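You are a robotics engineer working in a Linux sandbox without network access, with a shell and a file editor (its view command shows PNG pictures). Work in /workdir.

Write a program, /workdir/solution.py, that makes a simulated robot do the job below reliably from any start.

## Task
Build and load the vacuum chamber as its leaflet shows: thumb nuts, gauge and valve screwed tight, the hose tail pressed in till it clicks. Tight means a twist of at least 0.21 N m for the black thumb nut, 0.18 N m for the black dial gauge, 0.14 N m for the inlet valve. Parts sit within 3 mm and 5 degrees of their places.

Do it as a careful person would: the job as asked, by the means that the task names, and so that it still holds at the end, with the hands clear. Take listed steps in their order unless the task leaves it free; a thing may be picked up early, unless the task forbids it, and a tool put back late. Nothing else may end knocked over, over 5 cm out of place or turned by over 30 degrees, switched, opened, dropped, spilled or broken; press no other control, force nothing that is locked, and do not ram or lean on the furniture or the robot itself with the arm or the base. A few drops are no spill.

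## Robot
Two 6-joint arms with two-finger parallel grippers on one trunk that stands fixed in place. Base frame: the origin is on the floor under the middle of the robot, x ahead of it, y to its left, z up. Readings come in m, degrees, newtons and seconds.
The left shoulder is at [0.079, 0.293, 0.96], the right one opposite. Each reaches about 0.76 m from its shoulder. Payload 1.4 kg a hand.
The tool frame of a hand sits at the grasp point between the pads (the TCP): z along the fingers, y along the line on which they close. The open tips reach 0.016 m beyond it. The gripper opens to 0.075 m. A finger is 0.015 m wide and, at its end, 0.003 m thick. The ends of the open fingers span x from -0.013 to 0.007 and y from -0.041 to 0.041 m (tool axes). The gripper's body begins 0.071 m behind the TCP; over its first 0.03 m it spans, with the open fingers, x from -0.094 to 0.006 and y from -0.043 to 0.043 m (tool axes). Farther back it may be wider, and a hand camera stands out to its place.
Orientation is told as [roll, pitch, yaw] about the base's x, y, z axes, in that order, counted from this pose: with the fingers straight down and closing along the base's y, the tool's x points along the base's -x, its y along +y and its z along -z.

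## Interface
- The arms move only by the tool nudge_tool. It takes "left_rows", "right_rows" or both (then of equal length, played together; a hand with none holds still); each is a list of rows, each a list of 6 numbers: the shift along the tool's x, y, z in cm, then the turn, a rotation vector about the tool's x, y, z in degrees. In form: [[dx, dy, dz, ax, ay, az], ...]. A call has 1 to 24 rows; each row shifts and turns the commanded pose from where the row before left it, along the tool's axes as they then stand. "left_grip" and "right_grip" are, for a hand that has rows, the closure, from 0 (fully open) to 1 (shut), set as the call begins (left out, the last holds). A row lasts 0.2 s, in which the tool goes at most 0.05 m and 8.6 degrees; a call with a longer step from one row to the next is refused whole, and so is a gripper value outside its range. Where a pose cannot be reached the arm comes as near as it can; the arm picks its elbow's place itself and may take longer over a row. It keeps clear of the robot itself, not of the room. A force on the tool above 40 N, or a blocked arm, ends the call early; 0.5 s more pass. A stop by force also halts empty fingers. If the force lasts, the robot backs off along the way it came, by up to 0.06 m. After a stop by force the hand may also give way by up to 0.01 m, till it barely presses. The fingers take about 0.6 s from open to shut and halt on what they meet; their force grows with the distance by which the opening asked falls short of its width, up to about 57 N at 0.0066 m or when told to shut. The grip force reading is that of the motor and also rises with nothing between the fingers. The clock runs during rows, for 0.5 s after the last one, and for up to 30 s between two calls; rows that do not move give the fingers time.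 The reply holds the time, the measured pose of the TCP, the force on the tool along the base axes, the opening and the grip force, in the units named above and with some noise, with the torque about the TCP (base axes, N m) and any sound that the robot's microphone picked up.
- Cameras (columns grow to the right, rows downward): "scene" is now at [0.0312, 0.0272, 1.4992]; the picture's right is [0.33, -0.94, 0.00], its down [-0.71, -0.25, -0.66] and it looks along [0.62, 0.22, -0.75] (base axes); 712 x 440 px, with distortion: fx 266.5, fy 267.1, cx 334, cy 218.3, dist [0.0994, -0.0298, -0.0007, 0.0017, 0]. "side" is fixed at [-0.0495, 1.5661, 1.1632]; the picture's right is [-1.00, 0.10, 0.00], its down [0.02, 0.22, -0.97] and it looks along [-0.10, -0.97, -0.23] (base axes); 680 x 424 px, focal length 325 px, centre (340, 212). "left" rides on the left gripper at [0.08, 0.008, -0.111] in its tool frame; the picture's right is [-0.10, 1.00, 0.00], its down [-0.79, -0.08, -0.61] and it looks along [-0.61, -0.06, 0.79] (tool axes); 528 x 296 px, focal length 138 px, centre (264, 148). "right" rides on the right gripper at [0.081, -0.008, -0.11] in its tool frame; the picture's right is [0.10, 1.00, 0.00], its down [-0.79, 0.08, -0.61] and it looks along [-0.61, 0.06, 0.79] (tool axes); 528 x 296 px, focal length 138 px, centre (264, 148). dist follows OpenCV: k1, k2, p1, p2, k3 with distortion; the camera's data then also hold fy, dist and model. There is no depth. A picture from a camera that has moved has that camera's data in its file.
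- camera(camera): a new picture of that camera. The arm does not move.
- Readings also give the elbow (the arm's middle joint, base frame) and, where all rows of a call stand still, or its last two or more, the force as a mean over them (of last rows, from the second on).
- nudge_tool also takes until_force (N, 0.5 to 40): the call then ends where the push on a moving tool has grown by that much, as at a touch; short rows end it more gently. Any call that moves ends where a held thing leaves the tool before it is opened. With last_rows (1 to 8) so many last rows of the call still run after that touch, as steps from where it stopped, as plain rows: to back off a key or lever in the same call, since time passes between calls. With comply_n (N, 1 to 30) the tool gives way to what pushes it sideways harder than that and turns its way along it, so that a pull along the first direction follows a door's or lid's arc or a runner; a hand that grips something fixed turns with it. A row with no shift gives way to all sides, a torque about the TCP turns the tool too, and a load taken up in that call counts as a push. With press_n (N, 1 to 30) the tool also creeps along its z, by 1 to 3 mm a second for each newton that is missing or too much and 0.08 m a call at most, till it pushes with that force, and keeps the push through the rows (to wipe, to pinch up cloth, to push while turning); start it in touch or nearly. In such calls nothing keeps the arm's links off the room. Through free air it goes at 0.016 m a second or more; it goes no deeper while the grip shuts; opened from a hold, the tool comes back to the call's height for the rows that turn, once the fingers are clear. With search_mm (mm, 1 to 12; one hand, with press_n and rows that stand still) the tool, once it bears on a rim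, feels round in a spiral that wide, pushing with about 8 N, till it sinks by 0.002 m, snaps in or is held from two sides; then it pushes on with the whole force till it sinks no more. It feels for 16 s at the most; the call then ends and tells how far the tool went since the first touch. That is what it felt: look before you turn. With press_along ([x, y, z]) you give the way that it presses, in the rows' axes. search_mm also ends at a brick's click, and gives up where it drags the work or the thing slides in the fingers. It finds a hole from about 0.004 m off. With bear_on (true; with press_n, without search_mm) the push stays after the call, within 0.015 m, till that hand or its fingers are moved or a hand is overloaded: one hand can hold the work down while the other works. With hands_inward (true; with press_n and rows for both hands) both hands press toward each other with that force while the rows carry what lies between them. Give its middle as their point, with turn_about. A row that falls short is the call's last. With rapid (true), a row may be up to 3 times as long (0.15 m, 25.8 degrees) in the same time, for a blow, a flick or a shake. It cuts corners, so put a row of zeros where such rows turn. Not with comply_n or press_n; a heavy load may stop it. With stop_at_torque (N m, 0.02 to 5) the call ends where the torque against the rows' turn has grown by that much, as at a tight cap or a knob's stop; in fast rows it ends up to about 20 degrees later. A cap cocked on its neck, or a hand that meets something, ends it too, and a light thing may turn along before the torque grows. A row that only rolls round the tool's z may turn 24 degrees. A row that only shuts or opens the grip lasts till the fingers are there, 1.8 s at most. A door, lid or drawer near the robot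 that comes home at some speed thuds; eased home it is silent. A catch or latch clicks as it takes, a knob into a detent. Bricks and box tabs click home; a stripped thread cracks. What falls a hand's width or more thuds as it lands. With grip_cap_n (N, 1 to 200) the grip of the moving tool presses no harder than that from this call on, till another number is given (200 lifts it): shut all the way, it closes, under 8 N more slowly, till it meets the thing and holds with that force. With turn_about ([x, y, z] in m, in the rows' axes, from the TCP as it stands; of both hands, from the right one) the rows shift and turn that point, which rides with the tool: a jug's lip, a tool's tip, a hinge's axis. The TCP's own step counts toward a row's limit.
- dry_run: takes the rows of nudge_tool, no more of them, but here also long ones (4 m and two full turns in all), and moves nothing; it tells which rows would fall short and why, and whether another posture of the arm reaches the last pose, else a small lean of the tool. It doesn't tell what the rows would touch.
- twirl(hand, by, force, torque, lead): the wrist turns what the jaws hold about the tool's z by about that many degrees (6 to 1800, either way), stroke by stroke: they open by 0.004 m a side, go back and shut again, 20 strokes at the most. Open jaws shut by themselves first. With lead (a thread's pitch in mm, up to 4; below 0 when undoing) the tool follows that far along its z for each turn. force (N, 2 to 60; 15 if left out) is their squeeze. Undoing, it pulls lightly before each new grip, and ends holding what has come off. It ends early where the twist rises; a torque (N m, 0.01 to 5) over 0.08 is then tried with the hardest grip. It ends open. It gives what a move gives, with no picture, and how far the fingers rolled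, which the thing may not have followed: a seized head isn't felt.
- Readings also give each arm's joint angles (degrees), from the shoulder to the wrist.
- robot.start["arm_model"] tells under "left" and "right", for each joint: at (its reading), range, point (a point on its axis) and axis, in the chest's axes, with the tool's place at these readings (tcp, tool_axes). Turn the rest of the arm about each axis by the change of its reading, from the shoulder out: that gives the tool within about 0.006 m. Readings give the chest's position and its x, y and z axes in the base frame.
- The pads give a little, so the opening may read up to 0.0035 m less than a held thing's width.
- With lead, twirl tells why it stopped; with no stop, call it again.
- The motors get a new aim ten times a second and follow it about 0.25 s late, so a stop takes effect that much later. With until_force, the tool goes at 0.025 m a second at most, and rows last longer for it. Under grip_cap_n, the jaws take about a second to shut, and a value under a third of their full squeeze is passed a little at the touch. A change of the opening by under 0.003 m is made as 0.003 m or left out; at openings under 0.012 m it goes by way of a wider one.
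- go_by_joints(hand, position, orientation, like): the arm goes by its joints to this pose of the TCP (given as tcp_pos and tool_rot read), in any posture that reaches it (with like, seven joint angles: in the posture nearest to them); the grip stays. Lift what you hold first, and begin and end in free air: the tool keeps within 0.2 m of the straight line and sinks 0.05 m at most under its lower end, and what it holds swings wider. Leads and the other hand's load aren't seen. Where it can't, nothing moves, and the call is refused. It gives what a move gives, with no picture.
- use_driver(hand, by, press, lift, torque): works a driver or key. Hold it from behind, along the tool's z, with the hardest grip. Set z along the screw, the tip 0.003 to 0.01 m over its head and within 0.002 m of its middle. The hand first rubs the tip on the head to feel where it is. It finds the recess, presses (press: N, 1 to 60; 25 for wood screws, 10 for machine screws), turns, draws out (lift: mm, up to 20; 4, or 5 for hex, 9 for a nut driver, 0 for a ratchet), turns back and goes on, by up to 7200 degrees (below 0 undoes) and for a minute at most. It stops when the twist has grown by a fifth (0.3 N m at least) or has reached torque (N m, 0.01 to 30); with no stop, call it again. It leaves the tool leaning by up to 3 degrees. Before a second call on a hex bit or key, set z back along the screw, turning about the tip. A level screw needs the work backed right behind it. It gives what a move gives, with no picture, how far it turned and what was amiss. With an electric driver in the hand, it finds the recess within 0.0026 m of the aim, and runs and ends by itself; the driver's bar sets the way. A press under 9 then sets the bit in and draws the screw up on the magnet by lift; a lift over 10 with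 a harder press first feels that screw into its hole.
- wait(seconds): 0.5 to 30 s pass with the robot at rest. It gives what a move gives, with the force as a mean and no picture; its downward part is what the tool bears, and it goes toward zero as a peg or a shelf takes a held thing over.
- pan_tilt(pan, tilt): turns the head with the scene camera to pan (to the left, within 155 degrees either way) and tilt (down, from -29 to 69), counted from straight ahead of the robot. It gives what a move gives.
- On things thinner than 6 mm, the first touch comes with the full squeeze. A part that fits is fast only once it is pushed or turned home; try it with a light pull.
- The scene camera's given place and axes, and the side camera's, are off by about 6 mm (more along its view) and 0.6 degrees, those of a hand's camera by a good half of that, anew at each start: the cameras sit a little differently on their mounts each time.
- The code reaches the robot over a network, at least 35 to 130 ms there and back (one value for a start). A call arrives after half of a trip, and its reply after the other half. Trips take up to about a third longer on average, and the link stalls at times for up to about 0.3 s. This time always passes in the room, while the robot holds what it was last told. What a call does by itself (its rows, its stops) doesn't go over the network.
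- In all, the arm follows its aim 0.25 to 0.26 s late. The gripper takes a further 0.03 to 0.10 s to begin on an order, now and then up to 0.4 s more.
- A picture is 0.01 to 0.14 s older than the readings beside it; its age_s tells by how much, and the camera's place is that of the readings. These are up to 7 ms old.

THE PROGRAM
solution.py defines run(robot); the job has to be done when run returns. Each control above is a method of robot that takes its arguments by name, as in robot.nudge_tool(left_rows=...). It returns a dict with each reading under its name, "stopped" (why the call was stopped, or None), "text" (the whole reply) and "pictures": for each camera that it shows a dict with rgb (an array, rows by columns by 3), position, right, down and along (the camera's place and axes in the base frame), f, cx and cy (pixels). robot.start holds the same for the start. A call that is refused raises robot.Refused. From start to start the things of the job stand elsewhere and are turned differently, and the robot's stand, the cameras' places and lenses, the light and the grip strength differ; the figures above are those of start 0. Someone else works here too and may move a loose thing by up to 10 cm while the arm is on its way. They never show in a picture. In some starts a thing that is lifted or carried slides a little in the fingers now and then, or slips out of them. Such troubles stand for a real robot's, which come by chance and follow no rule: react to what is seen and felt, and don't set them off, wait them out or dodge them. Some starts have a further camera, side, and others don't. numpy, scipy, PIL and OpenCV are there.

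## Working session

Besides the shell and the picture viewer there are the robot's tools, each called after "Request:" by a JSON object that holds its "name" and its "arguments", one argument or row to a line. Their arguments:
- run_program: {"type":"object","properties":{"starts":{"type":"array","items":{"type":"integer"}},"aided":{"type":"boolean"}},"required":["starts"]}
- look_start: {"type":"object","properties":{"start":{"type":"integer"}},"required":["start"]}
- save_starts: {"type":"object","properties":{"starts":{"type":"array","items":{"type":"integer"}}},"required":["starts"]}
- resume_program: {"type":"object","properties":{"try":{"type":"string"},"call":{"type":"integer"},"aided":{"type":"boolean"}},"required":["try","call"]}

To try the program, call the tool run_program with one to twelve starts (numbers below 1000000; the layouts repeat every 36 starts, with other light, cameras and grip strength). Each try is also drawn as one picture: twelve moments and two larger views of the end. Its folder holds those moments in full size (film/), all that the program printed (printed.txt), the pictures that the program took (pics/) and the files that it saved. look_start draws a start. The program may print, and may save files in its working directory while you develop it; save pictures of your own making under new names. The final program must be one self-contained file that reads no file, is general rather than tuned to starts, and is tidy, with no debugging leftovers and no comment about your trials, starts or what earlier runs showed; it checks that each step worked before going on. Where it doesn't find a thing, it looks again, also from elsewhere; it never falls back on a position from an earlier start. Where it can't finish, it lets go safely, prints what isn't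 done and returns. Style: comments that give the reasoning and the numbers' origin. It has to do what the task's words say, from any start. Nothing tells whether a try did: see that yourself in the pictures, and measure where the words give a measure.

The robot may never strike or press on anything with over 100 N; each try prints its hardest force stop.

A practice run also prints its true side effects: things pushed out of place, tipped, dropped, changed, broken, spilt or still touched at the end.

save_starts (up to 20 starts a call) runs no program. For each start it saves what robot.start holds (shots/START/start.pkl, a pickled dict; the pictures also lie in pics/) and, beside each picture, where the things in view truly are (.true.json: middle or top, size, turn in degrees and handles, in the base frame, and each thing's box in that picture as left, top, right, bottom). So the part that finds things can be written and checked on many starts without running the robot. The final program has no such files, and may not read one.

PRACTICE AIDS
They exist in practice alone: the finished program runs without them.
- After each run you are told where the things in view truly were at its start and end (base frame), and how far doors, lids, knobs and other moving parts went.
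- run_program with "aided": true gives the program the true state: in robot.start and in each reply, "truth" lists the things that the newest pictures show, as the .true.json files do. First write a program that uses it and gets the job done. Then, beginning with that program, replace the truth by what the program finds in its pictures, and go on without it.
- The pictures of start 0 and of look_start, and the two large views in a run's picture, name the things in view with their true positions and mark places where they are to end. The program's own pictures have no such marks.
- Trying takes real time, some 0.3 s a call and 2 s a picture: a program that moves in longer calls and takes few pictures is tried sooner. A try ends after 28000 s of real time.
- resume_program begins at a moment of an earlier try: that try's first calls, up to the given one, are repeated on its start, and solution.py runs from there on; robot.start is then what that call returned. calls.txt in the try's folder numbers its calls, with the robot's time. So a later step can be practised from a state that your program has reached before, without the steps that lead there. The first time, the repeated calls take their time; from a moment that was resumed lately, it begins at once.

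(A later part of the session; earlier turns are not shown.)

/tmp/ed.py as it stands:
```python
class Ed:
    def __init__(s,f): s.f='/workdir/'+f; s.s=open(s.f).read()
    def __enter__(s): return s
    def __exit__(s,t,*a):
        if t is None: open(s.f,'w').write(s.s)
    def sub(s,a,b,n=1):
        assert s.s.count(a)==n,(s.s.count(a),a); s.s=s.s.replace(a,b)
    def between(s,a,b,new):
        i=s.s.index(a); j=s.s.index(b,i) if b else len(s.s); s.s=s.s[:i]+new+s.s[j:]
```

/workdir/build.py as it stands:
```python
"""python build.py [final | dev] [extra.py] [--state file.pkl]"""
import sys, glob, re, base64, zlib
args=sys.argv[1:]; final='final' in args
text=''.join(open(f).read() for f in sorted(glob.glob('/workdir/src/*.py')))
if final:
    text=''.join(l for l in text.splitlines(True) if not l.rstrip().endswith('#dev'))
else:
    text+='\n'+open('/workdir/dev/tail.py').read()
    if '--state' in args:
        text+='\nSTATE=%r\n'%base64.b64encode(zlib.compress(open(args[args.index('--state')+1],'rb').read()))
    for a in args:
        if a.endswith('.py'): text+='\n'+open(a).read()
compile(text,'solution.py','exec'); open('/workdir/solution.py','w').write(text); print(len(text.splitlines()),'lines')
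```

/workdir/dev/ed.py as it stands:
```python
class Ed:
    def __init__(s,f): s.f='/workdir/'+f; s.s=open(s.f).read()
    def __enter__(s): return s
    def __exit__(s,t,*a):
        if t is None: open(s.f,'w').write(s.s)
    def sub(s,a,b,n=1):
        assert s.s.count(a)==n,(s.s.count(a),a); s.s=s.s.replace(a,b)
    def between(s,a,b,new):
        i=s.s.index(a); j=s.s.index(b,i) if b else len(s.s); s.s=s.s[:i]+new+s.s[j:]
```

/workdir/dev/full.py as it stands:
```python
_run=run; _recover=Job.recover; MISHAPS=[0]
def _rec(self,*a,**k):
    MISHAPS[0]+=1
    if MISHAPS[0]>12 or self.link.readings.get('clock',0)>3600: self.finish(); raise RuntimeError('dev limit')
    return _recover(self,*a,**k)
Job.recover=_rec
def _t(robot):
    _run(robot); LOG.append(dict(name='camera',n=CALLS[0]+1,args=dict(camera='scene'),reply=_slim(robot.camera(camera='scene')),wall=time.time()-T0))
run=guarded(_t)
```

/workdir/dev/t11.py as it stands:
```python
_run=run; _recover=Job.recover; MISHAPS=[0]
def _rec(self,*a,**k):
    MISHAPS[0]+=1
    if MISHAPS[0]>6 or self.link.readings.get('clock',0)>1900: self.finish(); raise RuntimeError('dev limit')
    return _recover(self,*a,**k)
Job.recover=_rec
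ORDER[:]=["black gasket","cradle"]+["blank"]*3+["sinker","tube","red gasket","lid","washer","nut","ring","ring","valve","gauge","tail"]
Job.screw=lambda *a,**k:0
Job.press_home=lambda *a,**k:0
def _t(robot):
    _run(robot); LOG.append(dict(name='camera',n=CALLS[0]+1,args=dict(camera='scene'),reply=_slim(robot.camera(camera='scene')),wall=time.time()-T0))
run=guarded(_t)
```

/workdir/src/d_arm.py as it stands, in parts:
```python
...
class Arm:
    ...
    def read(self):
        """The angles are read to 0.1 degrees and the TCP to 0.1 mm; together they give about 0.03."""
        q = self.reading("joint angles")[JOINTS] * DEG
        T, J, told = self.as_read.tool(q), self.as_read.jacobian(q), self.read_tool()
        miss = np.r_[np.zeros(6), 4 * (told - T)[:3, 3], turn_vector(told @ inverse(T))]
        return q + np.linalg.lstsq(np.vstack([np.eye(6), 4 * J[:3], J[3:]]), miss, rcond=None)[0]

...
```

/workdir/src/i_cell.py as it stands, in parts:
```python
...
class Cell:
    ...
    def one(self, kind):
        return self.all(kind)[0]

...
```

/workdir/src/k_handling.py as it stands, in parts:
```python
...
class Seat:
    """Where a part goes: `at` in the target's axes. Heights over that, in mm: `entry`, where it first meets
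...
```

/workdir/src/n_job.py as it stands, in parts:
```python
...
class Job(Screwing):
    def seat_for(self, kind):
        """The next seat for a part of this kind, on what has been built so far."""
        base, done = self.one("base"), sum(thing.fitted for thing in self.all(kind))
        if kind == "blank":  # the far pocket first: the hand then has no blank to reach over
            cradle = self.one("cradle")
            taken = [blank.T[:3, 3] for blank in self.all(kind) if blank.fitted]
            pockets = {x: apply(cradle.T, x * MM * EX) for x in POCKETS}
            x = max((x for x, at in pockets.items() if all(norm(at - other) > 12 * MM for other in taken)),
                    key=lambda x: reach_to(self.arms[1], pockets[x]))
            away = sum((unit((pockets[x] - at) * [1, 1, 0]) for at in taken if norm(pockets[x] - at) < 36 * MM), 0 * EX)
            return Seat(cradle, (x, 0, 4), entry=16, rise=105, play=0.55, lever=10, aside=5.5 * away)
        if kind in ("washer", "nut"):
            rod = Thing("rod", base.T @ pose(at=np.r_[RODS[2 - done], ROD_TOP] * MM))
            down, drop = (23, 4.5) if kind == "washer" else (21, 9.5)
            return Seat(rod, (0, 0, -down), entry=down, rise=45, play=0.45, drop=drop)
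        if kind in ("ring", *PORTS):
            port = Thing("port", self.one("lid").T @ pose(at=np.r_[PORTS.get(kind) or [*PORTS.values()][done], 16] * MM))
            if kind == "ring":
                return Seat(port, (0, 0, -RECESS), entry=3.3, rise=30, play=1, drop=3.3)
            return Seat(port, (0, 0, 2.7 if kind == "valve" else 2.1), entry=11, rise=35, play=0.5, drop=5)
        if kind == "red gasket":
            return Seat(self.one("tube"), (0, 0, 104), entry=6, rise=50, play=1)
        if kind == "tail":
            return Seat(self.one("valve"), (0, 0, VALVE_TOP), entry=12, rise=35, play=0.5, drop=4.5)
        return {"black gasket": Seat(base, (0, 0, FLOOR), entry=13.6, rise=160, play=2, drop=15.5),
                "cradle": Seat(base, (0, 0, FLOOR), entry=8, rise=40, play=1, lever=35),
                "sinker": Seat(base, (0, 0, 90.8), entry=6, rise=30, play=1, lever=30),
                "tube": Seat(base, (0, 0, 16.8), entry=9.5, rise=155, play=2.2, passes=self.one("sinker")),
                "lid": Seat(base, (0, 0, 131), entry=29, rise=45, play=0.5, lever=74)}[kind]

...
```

```bash
cd /workdir && cat src/k_handling.py
```

```text
# ---------------------------------------------------------------------------
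# Handling: taking a part, bringing it over its place under both hands' cameras, setting it in.
# ---------------------------------------------------------------------------

SQUEEZE = {"ring": 8, "washer": 40, "cradle": 20, "black gasket": 20, "red gasket": 20, "nut": 40,
           "sinker": 35, "gauge": 35, "valve": 35, "tube": 45}  # N; the rest take the full grip
FULL_SQUEEZE = 200
LIFT, HOVER = 26 * MM, 13 * MM
APPROACH = {"base": 40 * MM, "tube": 42 * MM}  # the fingers' way down, where it is longer than LIFT
NO_OFFSET = np.zeros(6)


def nearest_turn(T, like, symmetry):
    """T turned about its own axis, as its symmetry allows, to lie as near as it can to `like`."""
    angle = yaw_of(inverse(T) @ like)
    return T @ flat(yaw=angle - (wrapped(angle, 2 * np.pi / symmetry) if symmetry else 0))


def pushing(*forces):
    return [np.r_[force, 0, 0, 0] for force in forces]


class Seat:
    """Where a part goes: `at` in the target's axes. Heights over that, in mm: `entry`, where it first meets
    what guides it; `rise`, from where it comes straight down; `drop`, where it is let go. It has `play` to
    each side, and its yaw matters as much as it moves a point at `lever`. It comes from `aside` of a neighbour,
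    and on its way down it `passes` closely round a part."""

    def __init__(self, target, at, entry, rise, play, lever=0, drop=0, aside=0 * EX, passes=None):
        self.target, self.expected, self.at = target, target.T, pose(at=np.array(at) * MM)
        self.entry, self.rise, self.play, self.lever, self.drop = np.array([entry, rise, play, lever, drop]) * MM
        self.aside, self.passes, self.eyes = aside * MM, passes, []  # the last: the hands whose cameras see it

    @property
    def place(self):
        return self.target.T @ self.at

    def facing(self, T, arm):
        """T turned as near to the held part as the seat allows."""
        return nearest_turn(T, arm.part, arm.held.symmetry if self.lever else 0)


class Handling(Seeking):
    # ----- taking

    def on_table(self, thing, T=None):
        """The end of a plan at which a part lies now, or would lie at T."""
        there = thing if T is None else Thing(thing.kind, T)
        poses = [there.T] if toppled(there.T) else thing.alike(there.T)
        return poses, APPROACH.get(thing.kind, LIFT), SIDE_ROOM, self.standing([thing]) + [there]

    def find_again(self, thing, arm, doubt=8 * MM, seen=None):
        """Look at a part from nearby; returns its pose as this arm reads it, which was `seen` last time."""
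        view, correction = self.look(arm), np.eye(4)
        if thing.on_tray or thing.fitted:  # a small part's own outline tells its distance poorly
            correction, seen = self.anchored(view, self.one("tray" if thing.on_tray else "base")), None
        T = thing.T if seen is None else seen
        fit = self.sight(view, thing, T, doubt, *((0.1, 0.2) if thing.on_tray else (1.2, 5)))
        note("  sight", thing.kind, (fit.T[:3, 3] - thing.T[:3, 3]) * 1000, yaw_of(fit.T @ inverse(thing.T)) / DEG, fit.match, fit.seen)  #dev
        if fit.seen > 0.2:  # else it is hidden from here, and the grip will tell
            # A part that was moved a little still matches by up to 0.5.
            if fit.match < (0.35 if thing.sought or thing.on_tray or thing.fitted else 0.55) * thing.plainness:
                raise Missing(thing)
            self.set_pose(thing, fit.T)
            T = fit.T
        T = inverse(correction) @ T
        return turned(pose(thing.T[:3, :3], T[:3, 3]), yaw_of(T @ inverse(thing.T)) * EZ)

    def reach_for(self, plan, thing, side_room=SIDE_ROOM, find=None):
        """Bring the open fingers round a part; returns its pose in the tool's axes."""
        arm, held_at = plan.arm, inverse(thing.T) @ plan.poses[0] @ plan.grip.T
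        way = upright_ways(arm, thing.T @ held_at, APPROACH.get(thing.kind, LIFT))
        self.make_room(arm, way)
        arm.set_opening(plan.grip.span + 2 * side_room)
        self.go(arm, way[-1])
        T = find() if find else self.find_again(thing, arm, (25 if thing.kind in PAINT else 10) * MM)
        arm.move(arm.hover(T @ held_at, 10 * MM, aside=3.5 * MM), 0.01)
        goal = (find() if find else self.find_again(thing, arm, seen=T)) @ held_at
        arm.trim(goal, side_room / 10, 25 * MM * (thing.kind == "blank"))  # its pocket keeps a blank from turning
        if 0 < plan.grip.tip < 1 * MM:  # a thin part on a bare top: the fingertips have to rest on that
            arm.swing_to(goal[2, 3] + 3 * MM)
            arm.dip(goal[2, 3] - 5 * MM)
            goal[2, 3] = arm.tool[2, 3] + plan.grip.tip
        else:
            arm.swing_to(goal[2, 3])
        note("  at grasp", (arm.tool[:3, 3] - goal[:3, 3]) * 1000, turn_vector(arm.tool @ inverse(goal)) / DEG)  #dev
        if norm(arm.tool[:3, 3] - goal[:3, 3]) > 6 * MM:
            raise Failed(f"the fingers do not get round the {thing.kind}")
        return inverse(arm.tool) @ goal @ inverse(plan.grip.T)

    def close_on(self, arm, thing, grip):
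        arm.grip(0, grip_cap_n=SQUEEZE.get(thing.kind, FULL_SQUEEZE))
        note("  opening", arm.opening * 1000, arm.reading("finger_force"))  #dev
        # The pads give by up to 3.5 mm; a curved wall reads 2 mm thicker than it is.
        if not max(grip.width - 4 * MM, 1 * MM) < arm.opening < grip.width + 4 * MM:
            raise Failed(f"the fingers closed to {arm.opening / MM:.1f} mm on the {thing.kind}")

    def take(self, plan, thing):
        arm, grip, in_hand = plan.arm, plan.grip, self.reach_for(plan, thing)
        self.close_on(arm, thing, grip)
        if thing.on_tray:  # a strained hand would jam the part in its pocket
            arm.rest()
        in_hand[1, 3] -= apply(in_hand, grip.T[:3, 3])[1]  # the closing fingers centre the part between them
        arm.held, arm.in_hand, arm.as_taken, arm.grasp = thing, in_hand, in_hand, grip
        thing.taken_from = thing.T, thing.on_tray
        thing.on_tray = thing.fitted = thing.sought = False
        arm.rise(LIFT)
        self.check_hold(arm, [self.look(arm)], 0.03)

    def check_hold(self, arm, views, margin, correction=np.eye(4)):
        """See how the part sits in the fingers; a change has to match better by `margin`.

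        Between the pads a part can only slide, and swing about the line of grip.
        """
        thing, tool = arm.held, correction @ arm.tool
        if not arm.holds:
            raise Failed(f"the {thing.kind} has left the fingers")
        line, scale = tool[:3, 1], np.repeat([MM, DEG], 3)
        level = unit(np.cross(line, EZ))
        pads = pose(np.column_stack([level, line, np.cross(level, line)]), apply(tool, 10 * MM * EZ))
        own = inverse(tool @ arm.as_taken) @ pads
        to_part = np.kron(np.eye(2), own[:3, :3])
        to_part[:3, 3:] = np.cross(own[:3, 3], own[:3, :3].T).T
        spread = np.diag([2, 1.5, 2, 3, 5, 3] if arm.grasp.rough else [2, 0.5, 2, 0.5, 1.5, 0.7])
        sight = unit(apply(inverse(pads), views[0].T[:3, 3]) * [1, 0, 1])
        if len(views) == 1 and thing.kind in ("washer", "ring", "nut"):  # a small outline tells little of its distance
            spread[:3, :3] -= 1.7 * np.outer(sight, sight)
        steps = np.vstack([spread[::2, ::2]] + [(*far * sight[::2], 0) for far in (3, 6) if len(views) > 1])
        spread = to_part * scale @ spread

        def best(slips, prior=None):
            starts = [pads @ nudged(scale * [x, 0, z, 0, swing, 0]) @ inverse(pads) @ tool @ arm.in_hand
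                      for x, z, swing in slips]
            return max((self.fit(views, thing, spread @ spread.T, start if prior is None else prior,
                                 (3, 2, 1.5, 1.5), start) for start in starts), key=lambda fit: fit.odds)

        fit = best([(0, 0, 0), *steps, *-steps], tool @ arm.as_taken)
        if fit.match < 0.45:
            far = best(itertools.product([0], (0, -5, -10), (-24, -16, -8, 0, 8, 16, 24)))
            if far.match > fit.match + 0.12:
                fit, arm.as_taken = far, inverse(tool) @ far.T
                note("    SLID")  #dev
        kept = self.fit(views, thing, [0.01] * 6, tool @ arm.in_hand, (1.5,))
        change = inverse(pads) @ fit.T @ inverse(tool @ arm.in_hand) @ pads  #dev
        note("    held", change[:3, 3] * 1000, turn_vector(change) / DEG, fit.match, kept.match, fit.seen, arm.opening * 1000)  #dev
        if max(fit.match, kept.match) < 0.2 * thing.plainness and fit.seen > 0.4:
            raise Failed(f"the {thing.kind} is not seen in the fingers")
        margin = 0.3 if thing.kind in ("washer", "tube") else margin  # what lies behind easily passes for their edges
        if fit.match > max(kept.match + margin, 0.3 * thing.plainness):
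            arm.in_hand = inverse(tool) @ fit.T

    # ----- lining up

    def in_seat(self, thing, seat):
        """The end of a plan at which a part is let go in its seat."""
        poses = thing.alike(lifted(seat.place, seat.drop), any_turn=not seat.lever)
        return poses, seat.rise - seat.drop, SEAT_ROOM, self.standing([thing])

    def carry(self, arm, seat):
        """Bring the held part over its seat, turned as suits the way it now sits in the fingers."""
        thing, actual = arm.held, copy.copy(arm.grasp)
        actual.T, actual.cost = inverse(arm.in_hand), -20
        plan = best_plan([arm], thing, [self.in_seat(thing, seat)], [actual, arm.grasp])
        if not plan.arm:
            raise Failed(f"the {thing.kind} can't be set in with this grip")
        mouth = lifted(plan.poses[0], seat.entry - seat.drop)
        way = upright_ways(arm, mouth @ plan.grip.T, seat.rise - seat.entry)
        tops = arm.chain.solve(np.array([shifted(arm.chain.tool(way[-1]), k * seat.aside) for k in (0, 1, 2)]))
        roomy = arm.room(tops) > DEG
        roomy[roomy] = Space(arm, self.standing()).clearance(tops[roomy], arm.opening) > 4 * MM
        self.make_room(arm, way)
        self.go(arm, tops[max(np.flatnonzero(roomy), default=0)], 0.02)
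        foot = apply(mouth, thing.corners[::max(len(thing.corners) // 12, 1)] * [1, 1, 0.3])
        other, camera = self.other(arm), arm.chain.tool(way[0]) @ arm.mount
        by_feel = seat.target.kind == "rod"
        seat.eyes = [arm, other] if not by_feel and self.watch(other, foot, camera, way) else [arm]
        self.come_over(arm, seat, self.sight_seat(arm, seat, [arm]))
        checkpoint(self, "over " + thing.kind)  #dev

    def pass_over(self, arm, gate):
        """Lower the tube through a pose where it clears the sinker's corners by only 7 mm."""
        arm.move(arm.hover(gate, 10 * MM))
        arm.trim(gate, 1.2 * MM)
        arm.swing_to(gate[2, 3] - 3 * MM)
        note("    gate", (arm.part - gate)[:3, 3] * 1000)  #dev
        arm.move(lifted(gate, -25 * MM) @ inverse(arm.in_hand), 0.005)

    def come_over(self, arm, seat, goal):
        """Go to hover over a pose of the held part, by stages: a part that lands on something presses only lightly."""
        if seat.passes and arm.part[2, 3] > seat.passes.T[2, 3] + 15 * MM:
            self.pass_over(arm, lifted(goal, seat.passes.T[2, 3] + 12 * MM - goal[2, 3]))
        start, end = arm.tool, shifted(arm.hover(goal, HOVER), seat.aside)
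        heights = [start[2, 3] - 40 * MM] * bool(seat.aside.any() and start[2, 3] - end[2, 3] > 50 * MM)
        for height in heights + [end[2, 3]]:
            arm.move(shifted(end, (start - end)[:3, 3] * (height - end[2, 3]) / max(start[2, 3] - end[2, 3], MM)), 0.006)
            if arm.tool[2, 3] > height + 12 * MM:
                raise Failed(f"the {arm.held.kind} meets something on its way down")

    def sight_seat(self, arm, seat, eyes):
        """See how the held part and its seat lie; returns the seat's mouth as the arm reads it."""
        snapshot(self, seat, eyes)  #dev
        views, target, base = [self.look(hand) for hand in eyes], seat.target, self.one("base")
        correction = [self.anchored(view, base) for view in views][0]
        if target is not base:
            others = self.hiding(target, *[t for t in (base, self.one("lid")) if target.kind in ("rod", "port")])
            spread = np.array([1, 1, 0.5, 0.3, 0.3, 1]) * len(views) / 2
            fit = Fit(views, target.solids, seat.expected, spread, others, (2.5, 2, 1.5, 1.5))
            note("    target", (fit.T[:3, 3] - seat.expected[:3, 3]) * 1000, fit.match, fit.seen)  #dev
            target.T = fit.T if fit.match > 0.3 and fit.seen > 0.6 else target.T
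        if seat.passes and len(views) > 1 and not (seat.passes.sought or self.sits(seat.passes, views)):
            raise Missing(seat.passes)
        # Against the steel lid a single picture is faint: it has to speak clearly for a change.
        self.check_hold(arm, views, 0.15 if len(views) == 1 else 0, correction)
        return seat.facing(inverse(correction) @ lifted(seat.place, seat.entry), arm)

    def line_up(self, arm, seat, offset=NO_OFFSET, within=0.3 * MM):
        """Bring the held part to a few millimetres over its seat's mouth, shifted and turned by `offset`."""
        for _ in range(7):
            mouth = self.sight_seat(arm, seat, seat.eyes)
            goal = shifted(turned(mouth, offset[3:]), offset[:3])
            miss, above = arm.landing_miss(goal), arm.part[2, 3] - goal[2, 3]
            askew = tilt_of(inverse(goal) @ arm.landing(goal))
            note("    miss", miss[:2] * 1000, miss[2] / DEG, "askew", askew / DEG, "above", above * 1000)  #dev
            wide = min(norm(miss[:2]), norm(miss[:2] + seat.aside[:2])) > 6 * MM
            if wide or abs(miss[2]) > 3 * DEG or askew > 2.5 * DEG or not 0.5 * MM < above < 2 * HOVER:
                self.come_over(arm, seat, goal)
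            elif above < 8 * MM and norm(miss * [1, 1, seat.lever]) < 3 * MM:
                arm.trim(goal, max(within, seat.play / 3), seat.lever)
                return mouth
            # The wrist lifts the part as it steps outward, and lowers it as it steps inward.
            if arm.landing_miss(goal)[:2] @ unit(goal[:2, 3] - arm.chain.root[:2]) > 2 * MM:
                arm.swing_to(goal[2, 3] + 5 * MM)
            arm.trim(goal, 0.8 * MM, seat.lever)
            arm.swing_to(goal[2, 3] + 5 * MM)
        raise Failed(f"the {arm.held.kind} does not come to rest over its seat")

    # ----- setting in and letting go

    def peck_in(self, arm, seat, pecks=9):
        """Sink the part into the mouth, and return that. While it lands on the rim, try where the hole most likely is.

        The hole is sought among guesses (x, y, z, yaw). The cameras place it to about 0.5 mm, now and then to 1.2;
        a single camera is less sure along its line of sight, and there the rim's height tells how far off it was.
        """
        depth, scale, count = min(7 * MM, seat.entry - seat.drop), np.array([1, 1, seat.lever]), 900
        sight = unit(arm.part[:3, 3] - (arm.tool @ arm.mount)[:3, 3]) * (2.0 if len(seat.eyes) == 1 else 0.5)
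        guesses = (self.random.normal(size=(count, 4)) * self.random.choice([0.5, 0.5, 1.2], (count, 1))
                   + np.outer(self.random.normal(size=count), np.r_[sight, 0])) * MM / arm.held.plainness
        holes, rims, offset = guesses[:, [0, 1, 3]] * [1, 1, 0.6 * (seat.lever > 0)], [], NO_OFFSET
        odds, near = np.ones(count), np.exp(-cdist(holes, holes, "sqeuclidean") / (2 * seat.play ** 2))
        for _ in range(pecks):
            mouth = self.line_up(arm, seat, offset)
            at, rim = -arm.landing_miss(mouth) * scale, np.median(rims) if rims else 0.3 * MM
            deep = min(rim, 0.3 * MM) + 0.6 * depth
            for beyond in (5 * MM, depth + 2 * MM, depth + 6 * MM):
                arm.dip(mouth[2, 3] - beyond)
                under = mouth[2, 3] - arm.part[2, 3]
                if under > deep or -(0.8 if rims else 2) * MM < under - rim < 1 * MM:
                    break
            note("    under", under * 1000, "at", at * 1000, (arm.part - mouth)[:2, 3] * 1000)  #dev
            if under > deep:
                return mouth
            rims.append(under)
            odds *= 1 - 0.8 * np.exp(-(norm(holes - at) / seat.play) ** 4)
            # The wrist and the pads give by about 0.3 mm under a peck.
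            level = np.exp(-0.5 * ((np.median(rims[:3]) - 0.3 * MM + guesses[:, 2]) / (0.6 * MM)) ** 2) + 0.01
            x, y, yaw = holes[np.argmax(near @ (odds * level))] / np.maximum(scale, 1e-6)
            offset = np.array([x, y, 0, 0, 0, yaw])
            arm.swing_to(mouth[2, 3] - min(under, 0) + 4.5 * MM)
        return None

    def hook_on(self, arm, seat, back):
        """Thread a washer or a nut on its rod, from `back` mm short of it, and return the seat's mouth.

        Tipped, it lets the edge of the rod's end reach into its hole even if it is 2 mm off. Drawing the hole's
        wall against the rod then centres it, and there it is levelled.
        """
        space = Space(arm, self.standing())

        def ease(tip):  # drawn away from the robot, it slides more readily
            q = arm.chain.solve(turned(lifted(arm.part, -HOVER), tip) @ inverse(arm.in_hand))
            return min(arm.room(q) / DEG, 8) - 2 * np.nan_to_num(space.crowding(q, arm.opening)) - 5 * tip @ arm.tool[:3, 1]

        tip = max((way * 17 * DEG * unit(arm.tool[:3, 1] * [1, 1, 0]) for way in (1, -1)), key=ease)
        ahead = unit(np.cross(EZ, tip))  # the side that is raised
        arm.move(shifted(turned(arm.part, tip), -back * MM * ahead) @ inverse(arm.in_hand), 0.015)
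        mouth = self.line_up(arm, seat, np.r_[-back * MM * ahead, tip], 0.7 * MM)
        arm.dip(mouth[2, 3] - 4 * MM)
        if arm.part[2, 3] > mouth[2, 3] + 1.5 * MM:
            arm.dip(mouth[2, 3] - 5 * MM)
        def tell(label):  #dev
            d = (arm.part - mouth)[:3, 3] * 1000  #dev
            note("    hook", label, np.array([d @ ahead, d @ unit(tip), d[2]]), "tip", tip @ arm.tool[:3, 1] / DEG, arm.reading("contact_force"))  #dev
        tell("touch")  #dev
        touch, point, force = arm.part[:3, 3], arm.in_hand[:3, 3], -2 * EZ
        if abs(touch[2] - mouth[2, 3]) > 3.3 * MM:  # whatever it rests on, that is not the rod's end
            return None
        for pull in (2.5, 4, 6):
            last, force = force, pull * ahead - 2 * EZ
            arm.move(shifted(arm.tool, 3 * MM * ahead - MM * EZ), 0.001, push=pushing(last, force), at=point)
            tell(f"swept{pull}")  #dev
            gone = arm.part[:3, 3] - touch
            if gone @ ahead > 11 * MM:
                return None
            if gone[2] < -2.5 * MM:
                break
        level = pose(mouth[:3, :3], arm.part[:3, 3] - 3 * MM * EZ)
        arm.move(level @ inverse(arm.in_hand), 0.012, push=pushing(force, 2.5 * (ahead - EZ), -2 * EZ), at=point)
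        tell("level")  #dev
        level = arm.part[:3, 3]
        if touch[2] - level[2] < 3.5 * MM:
            return None
        arm.move(shifted(arm.tool, -3 * MM * ahead), push=pushing(-2 * EZ, -2 * ahead), at=point)
        tell("tug")  #dev
        return mouth if (level - arm.part[:3, 3]) @ ahead < 7 * MM else None  # beside the rod it comes away

    def lower(self, arm, seat, mouth):
        """Go on down from the mouth, harder while the part sticks; tells whether it got there."""
        goal, point = lifted(mouth, seat.drop - seat.entry), arm.in_hand[:3, 3]
        for force in (1 if seat.drop else 2, 3, 5):
            arm.move(goal @ inverse(arm.in_hand), 0.003, push=pushing(0 * EZ, -force * EZ), at=point)
            short = arm.part[:3, 3] - goal[:3, 3]
            note("    down", short * 1000, turn_vector(arm.part @ inverse(goal)) / DEG)  #dev
            if short[2] < 2.5 * MM:
                break
        return short[2] < 2.5 * MM and norm(short[:2]) < seat.play + 4.5 * MM

    def set_in(self, arm, seat):
        if seat.drop >= seat.entry:  # the fingers can't follow it in, but it has play enough to fall into place
            mouth = self.line_up(arm, seat)
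            return arm.swing_to(mouth[2, 3])
        over = arm.tool
        for back in (4, 7.5, 1, 5.5, None) if seat.target.kind == "rod" else [None]:
            mouth = self.hook_on(arm, seat, back) if back else self.peck_in(arm, seat)
            if mouth is not None and self.lower(arm, seat, mouth):
                return None
            arm.rise(over[2, 3] - arm.tool[2, 3])
            arm.move(over)
        raise Failed(f"the {arm.held.kind} does not go into its seat")

    def let_go(self, arm, T, rise, side_room):
        thing, width = arm.held, arm.grasp.width
        arm.rest()
        arm.grip(width + 2 * side_room)
        thing.T, arm.held = T, None
        arm.rise(rise)

    def sits(self, thing, views):
        """Whether a part that was built in is seen in its place."""
        starts = [shifted(thing.T, 2 * MM * way) for way in (0 * EZ, EZ, EX, -EX, EY, -EY)]
        fit = max((self.fit(views, thing, (1, 1, 1.5, 1.5, 1.5, 3), reaches=(3, 2, 1.5, 1.5), start=start)
                   for start in starts), key=lambda fit: fit.match)
        note("  SITS", thing.kind, (fit.T - thing.T)[:3, 3] * 1000, turn_vector(fit.T @ inverse(thing.T)) / DEG, fit.match, fit.seen)  #dev
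        return fit.match > 0.45 * thing.plainness and norm((fit.T - thing.T)[:3, 3]) < 4.5 * MM

    def sight_ring(self, ring, arm):
        """A ring's place in its port as this arm reads it, and how far beside that it lies: NaN if it isn't there."""
        view, port = self.look(arm), lifted(ring.T, RECESS * MM)
        correction = self.anchored(view, self.one("base"))
        collar = Fit([view], SHAPES["collar"][0], port, (2, 2, 2, 0.3, 0.3, 0.1), reaches=(3, 2, 1.5, 1.5))
        T = shifted(ring.T, (collar.T - port)[:3, 3] * (collar.match > 0.4))
        fit = max((self.fit([view], ring, (3, 3, 0.7, 5, 5, 0.1), lifted(T, MM), (2, 1.5, 1.5), shifted(T, start))
                   for start in grid([-2, 0, 2], [-2, 0, 2], 1) * MM), key=lambda fit: fit.odds)
        note("  RING", (fit.T - T)[:3, 3] * 1000, fit.match, (T - ring.T)[:3, 3] * 1000, collar.match)  #dev
        return inverse(correction) @ T, (fit.T - T)[:2, 3] * (1 if fit.match > 0.45 else np.nan)

    def centre_ring(self, ring, arm):
        """A screw would wedge a ring that has caught on the rim of its recess into the hole. So the fingers
        close round the recess, to the ring's width, and push it in. Tells whether the ring is on its port."""
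        for tip in (1, 0.3, 1.7, 0.6):  # mm over the rim; the hand's height is known no better than these differ
            off = self.sight_ring(ring, arm)[1]
            if not norm(off) > 1.4 * MM:  # in the recess it measures up to 1.1 mm
                return norm(off) >= 0
            poses = [flat(*ring.T[:3, 3], np.arctan2(off[1], off[0]) + yaw * DEG) for yaw in (0, -20, 20, 160, 180, 200)]
            grips = [Grip((0, 0), 0, lean, 20, RECESS + tip, RECESS + tip + 2) for lean in LEANS]
            plan = best_plan(self.arms, ring, [(poses, LIFT, 5 * MM, self.standing([ring]))], grips)
            if plan.arm:
                arm = plan.arm
                note("  PUSH", arm.side, plan.cost, plan.grip.lean / DEG)  #dev
                self.reach_for(plan, ring, 5 * MM, lambda: self.sight_ring(ring, arm)[0])
                arm.grip(20 * MM)
                arm.grip(28 * MM)
                arm.rise(LIFT)
        return norm(self.sight_ring(ring, arm)[1]) < 3 * MM
```

```bash
cd /workdir && cat > /tmp/e.py <<'EOF'
exec(open('dev/ed.py').read())
with Ed('src/n_job.py') as e:
    e.sub('''                "tube": Seat(base, (0, 0, 16.8), entry=9.5, rise=155, play=2.2, passes=self.one("sinker")),
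''','')
    e.sub('''        if kind == "red gasket":
            return Seat(self.one("tube")''','''        if kind == "tube":
            return Seat(base, (0, 0, 16.8), entry=9.5, rise=155, play=2.2, passes=self.one("sinker"))
        if kind == "red gasket":
            return Seat(self.one("tube")''')
EOF
python /tmp/e.py && python build.py dev/t11.py && python dev/mock.py 6 dev/t11.py 2>&1 | tail -25
```

```text
3283 lines
4 DRAG left 12.82 47.00 [-135.    3.    0.] [34.54 29.64 29.8 ]
The chamber is built and loaded.
602 wall 49.51 cpu 55.26
calls 602 sim s 995
```

```bash
cd /workdir && cat src/l_arranging.py
```

```text
# ---------------------------------------------------------------------------
# Arranging the table. The arms can circle a screw only within about 0.52 m of their
# shoulders, so the base is drawn near first, and parts in its way are set aside.
# ---------------------------------------------------------------------------

BASE_RADIUS = 88 * MM
DRAG_ROOM = 5 * MM  # between the open fingers and the base's spigot
BOTHER = {"nut": 1.0, "cradle": 1.0, "sinker": 1.0, "tube": 3.0}  # of setting a part aside; the rest stay put


def segment_distance(points, start, ends):
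    """The least level distance of any of the points from each way from `start` to one of `ends`."""
    ways, points = (ends - start)[:, None, :2], (points - start)[:, :2]
    share = np.clip(np.sum(points * ways, -1) / (np.sum(ways * ways, -1) + 1e-12), 0, 1)
    return norm(points - share[..., None] * ways).min(1)


class Arranging(Handling):
    def free_spots(self, thing, arms, reserved):
        """Places on the table for a part, roomy and handy for these arms, best first."""
        size = norm(thing.size) / 2 + 5 * MM if toppled(thing.T) else norm(thing.corners[:, :2]).max()
        nearest = max(self.front + size + 0.01, 0.29)  # any nearer, the hand meets the trunk
        spots = grid(np.arange(nearest, 0.68, 0.01), np.arange(-0.3, self.left_end - size, 0.01), TABLE)
        room = np.min([t.shadow_distance(spots) - 0.2 * t.bounds[1][2]
                       for t in self.standing([thing]) + reserved], 0) - size
        cost = (0.02 / np.clip(room, 1e-6, 0.05)) ** 2 + norm(spots - thing.T[:3, 3]) / 0.25
        cost += np.max([(np.abs(reach_to(arm, spots) - 0.38) / 0.17) ** 3 for arm in arms], 0)
        return (spot for _, spot in cheapest(spots, np.where(room > 6 * MM, cost, np.inf), 0.04))

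    def put_down(self, arm, T):
        way = upright_ways(arm, T @ inverse(arm.in_hand), LIFT)
        self.make_room(arm, way)
        self.go(arm, way[-1], 0.02)
        arm.move(arm.hover(T, 8 * MM))
        arm.swing_to(T[2, 3] + 3 * MM)
        arm.dip(T[2, 3] - 4 * MM)
        self.let_go(arm, shifted(T, (arm.part - T)[:3, 3] * [1, 1, 0]), LIFT + 10 * MM, SIDE_ROOM)

    def lay_by(self, arm):
        """Put the held part down wherever this grip allows."""
        thing, fall = arm.held, 0 if arm.grasp.rough else max(MM - arm.grasp.tip, 0)  # the fingertips may reach under it
        for spot, rest in itertools.product(itertools.islice(self.free_spots(thing, [arm], []), 8), thing.rests()):
            end = thing.laid_out(rest, spot + fall * EZ, every=True), LIFT, SIDE_ROOM, self.standing()
            plan = best_plan([arm], thing, [end], [arm.grasp])
            if plan.arm:
                self.put_down(arm, plan.poses[0])
                thing.T = lifted(thing.T, -fall)
                return
        raise Failed(f"no free place for the {thing.kind}")

    def set_aside(self, thing, reserved=(), onward=()):
        """Move a loose part to a free place, from where it is easy to take on to the `onward` end.

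        A toppled part is righted on the way; failing that, it is laid so that it can be righted next.
        """
        here, moves, rests = self.on_table(thing), [], thing.rests()
        arm = best_plan(self.arms, thing, [here]).arm
        if not arm:
            return self.draw_out(thing)
        arms = [arm] + [best_plan(self.arms, thing, [end]).arm or arm for end in onward]
        own = int(np.argmax([max(rest[2] @ T[2, :3] for T in thing.alike(thing.T)) for rest in rests]))
        rests = rests[own if thing.kind in STEMMED else 0:own + 1]
        for spot in itertools.islice(self.free_spots(thing, arms, list(reserved)), 8):
            for rank, rest in enumerate(rests):
                unfinished = (tilt_of(rest) / (25 * DEG)) ** 2
                if any(cost < unfinished + 3 for cost, _ in moves):
                    continue
                better = [U for other in rests[:rank] for T in thing.laid_out(other, spot, every=True)
                          for U in (thing.alike(T) if thing.symmetry else [T])]
                ends = [(better, LIFT, SIDE_ROOM, self.standing([thing]))] if better else onward
                for T in thing.laid_out(rest, spot):
                    poses, *there = self.on_table(thing, T)
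                    plan = best_plan(self.arms, thing, [here, (thing.alike(T) if thing.symmetry else poses, *there)])
                    if plan.arm:
                        then = best_plan(self.arms, thing, [(poses, *there), *ends]).cost
                        then = then if rest is rests[-1] else min(then, 12)  # a better rest is a gain in any case
                        moves.append((plan.cost + then + unfinished * self.random.uniform(1, 1.2), plan))
            cost, plan = min(moves, key=lambda move: move[0], default=(np.inf, None))
            if cost < np.inf:
                note("ASIDE", thing.kind, plan.arm.side, plan.cost, cost, plan.grip.lean / DEG, fmt(thing.T), fmt(plan.poses[1]))  #dev
                self.take(plan, thing)
                self.put_down(plan.arm, plan.poses[1])
                return self.locate(thing) if plan.grip.rough else None  # it may have settled otherwise
        raise Failed(f"no free place for the {thing.kind}")

    def slides(self, thing):
        """Level ways on which a part meets nothing, with the cost of taking it at their ends."""
        others, corners = self.standing([thing]), apply(thing.T, thing.corners) + 3 * MM * EZ
        for length, angle in itertools.product((0.04, 0.07, 0.1), np.arange(12) * 30 * DEG):
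            way = length * turn(angle * EZ)[:, 0]
            gaps = np.array([[t.distance(corners + share * way, 0.01).min() for t in others]
                             for share in np.linspace(0, 1, 6)])
            if (gaps >= np.minimum(gaps[0], 0.01) - MM).all() and (corners + way)[:, 0].min() > self.front:
                yield best_plan(self.arms, thing, [self.on_table(thing, shifted(thing.T, way))]).cost + length / 0.03, way

    def strokes(self, thing, way):
        """Ways to put the shut fingertips on a part's leading edge and move them by `way`: (cost, arm, postures).

        Rolled on its side, the hand can lean lower than for any grip, and reaches 4 cm farther.
        """
        middle = apply(thing.T, thing.middle)
        edge = ((apply(thing.T, thing.corners) - middle) @ unit(way)).max()
        column = middle + unit(way) * (edge > 0.02) * (edge - 0.01) + np.outer(np.arange(60, -60, -1) * MM, EZ)
        touch = column[np.argmax(thing.distance(column, 0.01) < 8 * MM)] - 6 * MM * EZ
        for arm, lean, roll in itertools.product(self.arms, (0, 20, 40, 50, 55, 60, 64), (0, 45, -45, 90, -90)):
            out = touch - arm.chain.root
            axes = hand_axes(np.arctan2(out[1], out[0]), lean * DEG, roll * DEG)
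            tools = [pose(axes, touch - FINGER_END * MM * axes[:, 2] + share * way) for share in (0, 0.5, 1)]
            q = upright_ways(arm, np.array(tools), LIFT)
            if arm.room(q).min() > DEG:
                yield Space(arm, self.standing([thing])).crowding(q, 0).max() + 8 * DEG / arm.room(q).min(), arm, q

    def draw_out(self, thing):
        """Slide a part that no hand can take to where one can, pressing on it with 3 N."""
        draws = [(cost + more, arm, q, way) for cost, way in self.slides(thing) if cost < np.inf
                 for more, arm, q in self.strokes(thing, way) if more < 15]
        if not draws or np.ptp(thing.corners @ thing.T[2, :3]) > 0.06:  # a tall part would topple
            raise Failed(f"neither hand can take the {thing.kind}")
        cost, arm, q, way = min(draws, key=lambda draw: draw[0])
        note("DRAW", thing.kind, arm.side, cost, way * 1000, q[0, 0] / DEG)  #dev
        self.make_room(arm, q.reshape(-1, 6))
        arm.grip(0)
        self.go(arm, q[0, -1])
        arm.move(arm.hover(arm.chain.tool(q[0, 0]), 8 * MM))
        arm.dip(arm.chain.tool(q[0, 0])[2, 3] - 10 * MM)
        note("  touch", (arm.tool - arm.chain.tool(q[0, 0]))[:3, 3] * 1000)  #dev
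        arm.move(shifted(arm.tool, way), 0.005, push=pushing(-2 * EZ, *[unit(way) - 3 * EZ] * 4), at=FINGER_END * MM * EZ)
        note("  drawn", (arm.tool - arm.chain.tool(q[0, 0]))[:3, 3] * 1000)  #dev
        thing.T = shifted(thing.T, way)
        arm.rest()
        arm.rise(LIFT)
        self.locate(thing)

    def in_the_way(self, thing, sites):
        """Whether the base would come too near a thing on its way to each site."""
        start = self.one("base").T[:3, 3]
        gap = segment_distance(apply(thing.T, thing.corners), start, np.vstack([start, sites])) - BASE_RADIUS
        return gap[1:] < min(12 * MM, gap[0] - 1 * MM)

    def sites(self):
        """Places for the base with their costs, the cheapest first."""
        base = self.one("base")
        start = base.T[:3, 3]
        sites = np.vstack([start, grid(np.arange(self.front + 0.095, 0.6, 0.01), np.arange(-0.02, 0.22, 0.01), TABLE)])
        rods = sites[:, None] - start + apply(base.T, np.insert(RODS, 2, 0, axis=1) * MM)
        left, right = (reach_to(arm, rods) for arm in self.arms)
        # One arm has to circle each rod; the right one has to reach the middle with the tray's parts.
        cost = (np.maximum(np.minimum(left, right).max(1) - 0.47, 0) / 0.035) ** 2
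        cost += (np.maximum(right.mean(1) - 0.53, 0) / 0.045) ** 2
        drag = 1 + norm(sites - start) / 0.15
        for thing in self.standing([base]):
            drag[self.in_the_way(thing, sites)] += BOTHER.get(thing.kind, np.inf)
        return cheapest(sites, cost + np.r_[0, drag[1:]], 0.025)

    def base_way(self, site):
        base = self.one("base")
        return [Thing("base", shifted(base.T, share * (site - base.T[:3, 3]))) for share in np.linspace(0, 1, 6)]

    def movable(self):
        """The parts that may be set aside; the nuts last, since they find room anywhere."""
        return sorted((t for t in self.things if t.kind in BOTHER), key=lambda t: (t.kind == "nut", t.T[0, 3]))

    def homeless(self, site):
        """How many parts in the base's way would find no free place."""
        trial, count = copy.copy(self), 0
        trial.things = [copy.copy(thing) for thing in self.things]
        for thing in trial.movable():
            if trial.in_the_way(thing, site):
                spot = next(trial.free_spots(thing, [self.nearer_arm(thing)], self.base_way(site)), None)
                thing.T, count = (thing.T, count + 1) if spot is None else (flat(*spot), count)
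        return count

    def clear_way(self, site):
        """Set aside what lies in the base's way, and what would be hard to take once the chamber stands at the site."""
        base, reserved = self.one("base"), self.base_way(site)
        chamber = Thing("chamber", flat(*site), [Round(86, (0, ROD_TOP))])
        for thing in self.movable():
            now, then = (best_plan(self.arms, thing, [(*self.on_table(thing)[:3], around_it)]).cost
                         for around_it in (self.standing(), self.standing([base]) + [reserved[-1], chamber]))
            if self.in_the_way(thing, site) or (then > now + 3 and list(self.free_spots(thing, self.arms, reserved))):
                self.persist(thing, lambda: self.set_aside(thing, reserved))

    def drag_plan(self, site):
        base = self.one("base")
        way, grips, stages = site - base.T[:3, 3], grips_for("base"), self.base_way(site)
        things = [t for t in self.standing([base]) if not self.in_the_way(t, site)]
        for grip in grips:  # a pull that misses the middle twists the grip
            miss = norm(np.cross(unit(way), base.T[:3, :3] @ grip.T[:3, 3] * [1, 1, 0]))
            grip.cost = (grip.cost + miss / 0.025) * len(stages) / 2
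        return best_plan(self.arms, base, [([t.T], APPROACH["base"], DRAG_ROOM, things + [t]) for t in stages], grips)

    def drag_base(self, site):
        """Slide the base by the wall of its spigot; it is too heavy to lift, and moves at about 15 N."""
        base, plan = self.one("base"), self.drag_plan(site)
        if not plan.arm:
            raise Failed("no way to draw the base near")
        note("DRAG", plan.arm.side, plan.cost, plan.grip.lean / DEG, (site - base.T[:3, 3]) * 1000, base.T[:3, :3] @ plan.grip.T[:3, 3] * 1000)  #dev
        self.reach_for(plan, base, DRAG_ROOM)
        self.close_on(plan.arm, base, plan.grip)
        try:
            self.pull(plan.arm, base, site - base.T[:3, 3])
        finally:
            plan.arm.rest(3)
            plan.arm.grip(plan.grip.width + 2 * DRAG_ROOM)
            plan.arm.rise(APPROACH["base"])
        self.find_again(base, plan.arm, 15 * MM)

    def pull(self, arm, thing, way):
        """Go `way` in short stretches; the force is raised while the hand lags, and eased while it leads."""
        start, in_hand = arm.tool, inverse(arm.tool) @ thing.T
        middle, count = apply(in_hand, 20 * MM * EZ), int(norm(way) / 0.015) + 1
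        last, push = np.zeros(6), np.r_[13 * unit(way), 0, 0, 0]
        for k in range(count):
            here, there = (shifted(start, way * share / count) for share in (k, k + 1))
            arm.follow(arm.timed(arm.line(there, here), 0.004), push=[last, push], at=middle)
            self.set_pose(thing, arm.tool @ in_hand)
            lag, twist = apply(there, middle) - apply(arm.tool, middle), turn_vector(there @ inverse(arm.tool))[2]
            note("    pull", push, lag * 1000, twist / DEG, arm.opening * 1000)  #dev
            last, push = push, push + np.r_[250 * lag[:2], 0, 0, 0, 5 * twist]
            if norm(push[:2]) > 28 or arm.opening < 1 * MM:
                raise Failed(f"the {thing.kind} does not follow the hand")

    def measure_base(self):
        """Fit the base anew from both hands: all that follows is measured against it."""
        base, views = self.one("base"), []
        for arm in self.arms:
            out = unit((base.T[:3, 3] - arm.chain.root) * [1, 1, 0])
            axes = hand_axes(np.arctan2(out[1], out[0]), 35 * DEG)
            q = arm.chain.solve(pose(axes, base.T[:3, 3] - 0.07 * out + 0.21 * EZ))
            if arm.room(q) > 2 * DEG:
                self.make_room(arm, q[None])
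                self.go(arm, q)
                views.append(self.look(arm))
        fit = self.fit(views, base, (6, 6, 1, 0.3, 0.3, 3), reaches=(5, 4, 3, 2, 1.5, 1.5))
        note("BASE", fmt(base.T), fmt(fit.T), fit.match)  #dev
        if fit.match < 0.35:
            raise Missing(base)
        self.set_pose(base, fit.T)
```

```bash
cd /workdir && mkdir -p backups/040 && cp -r src dev build.py backups/040/ && grep -n "dip\|swing_to\|\.trim\|jog" dev/tail.py dev/full.py dev/t11.py | head
```

```text
(no output)
```

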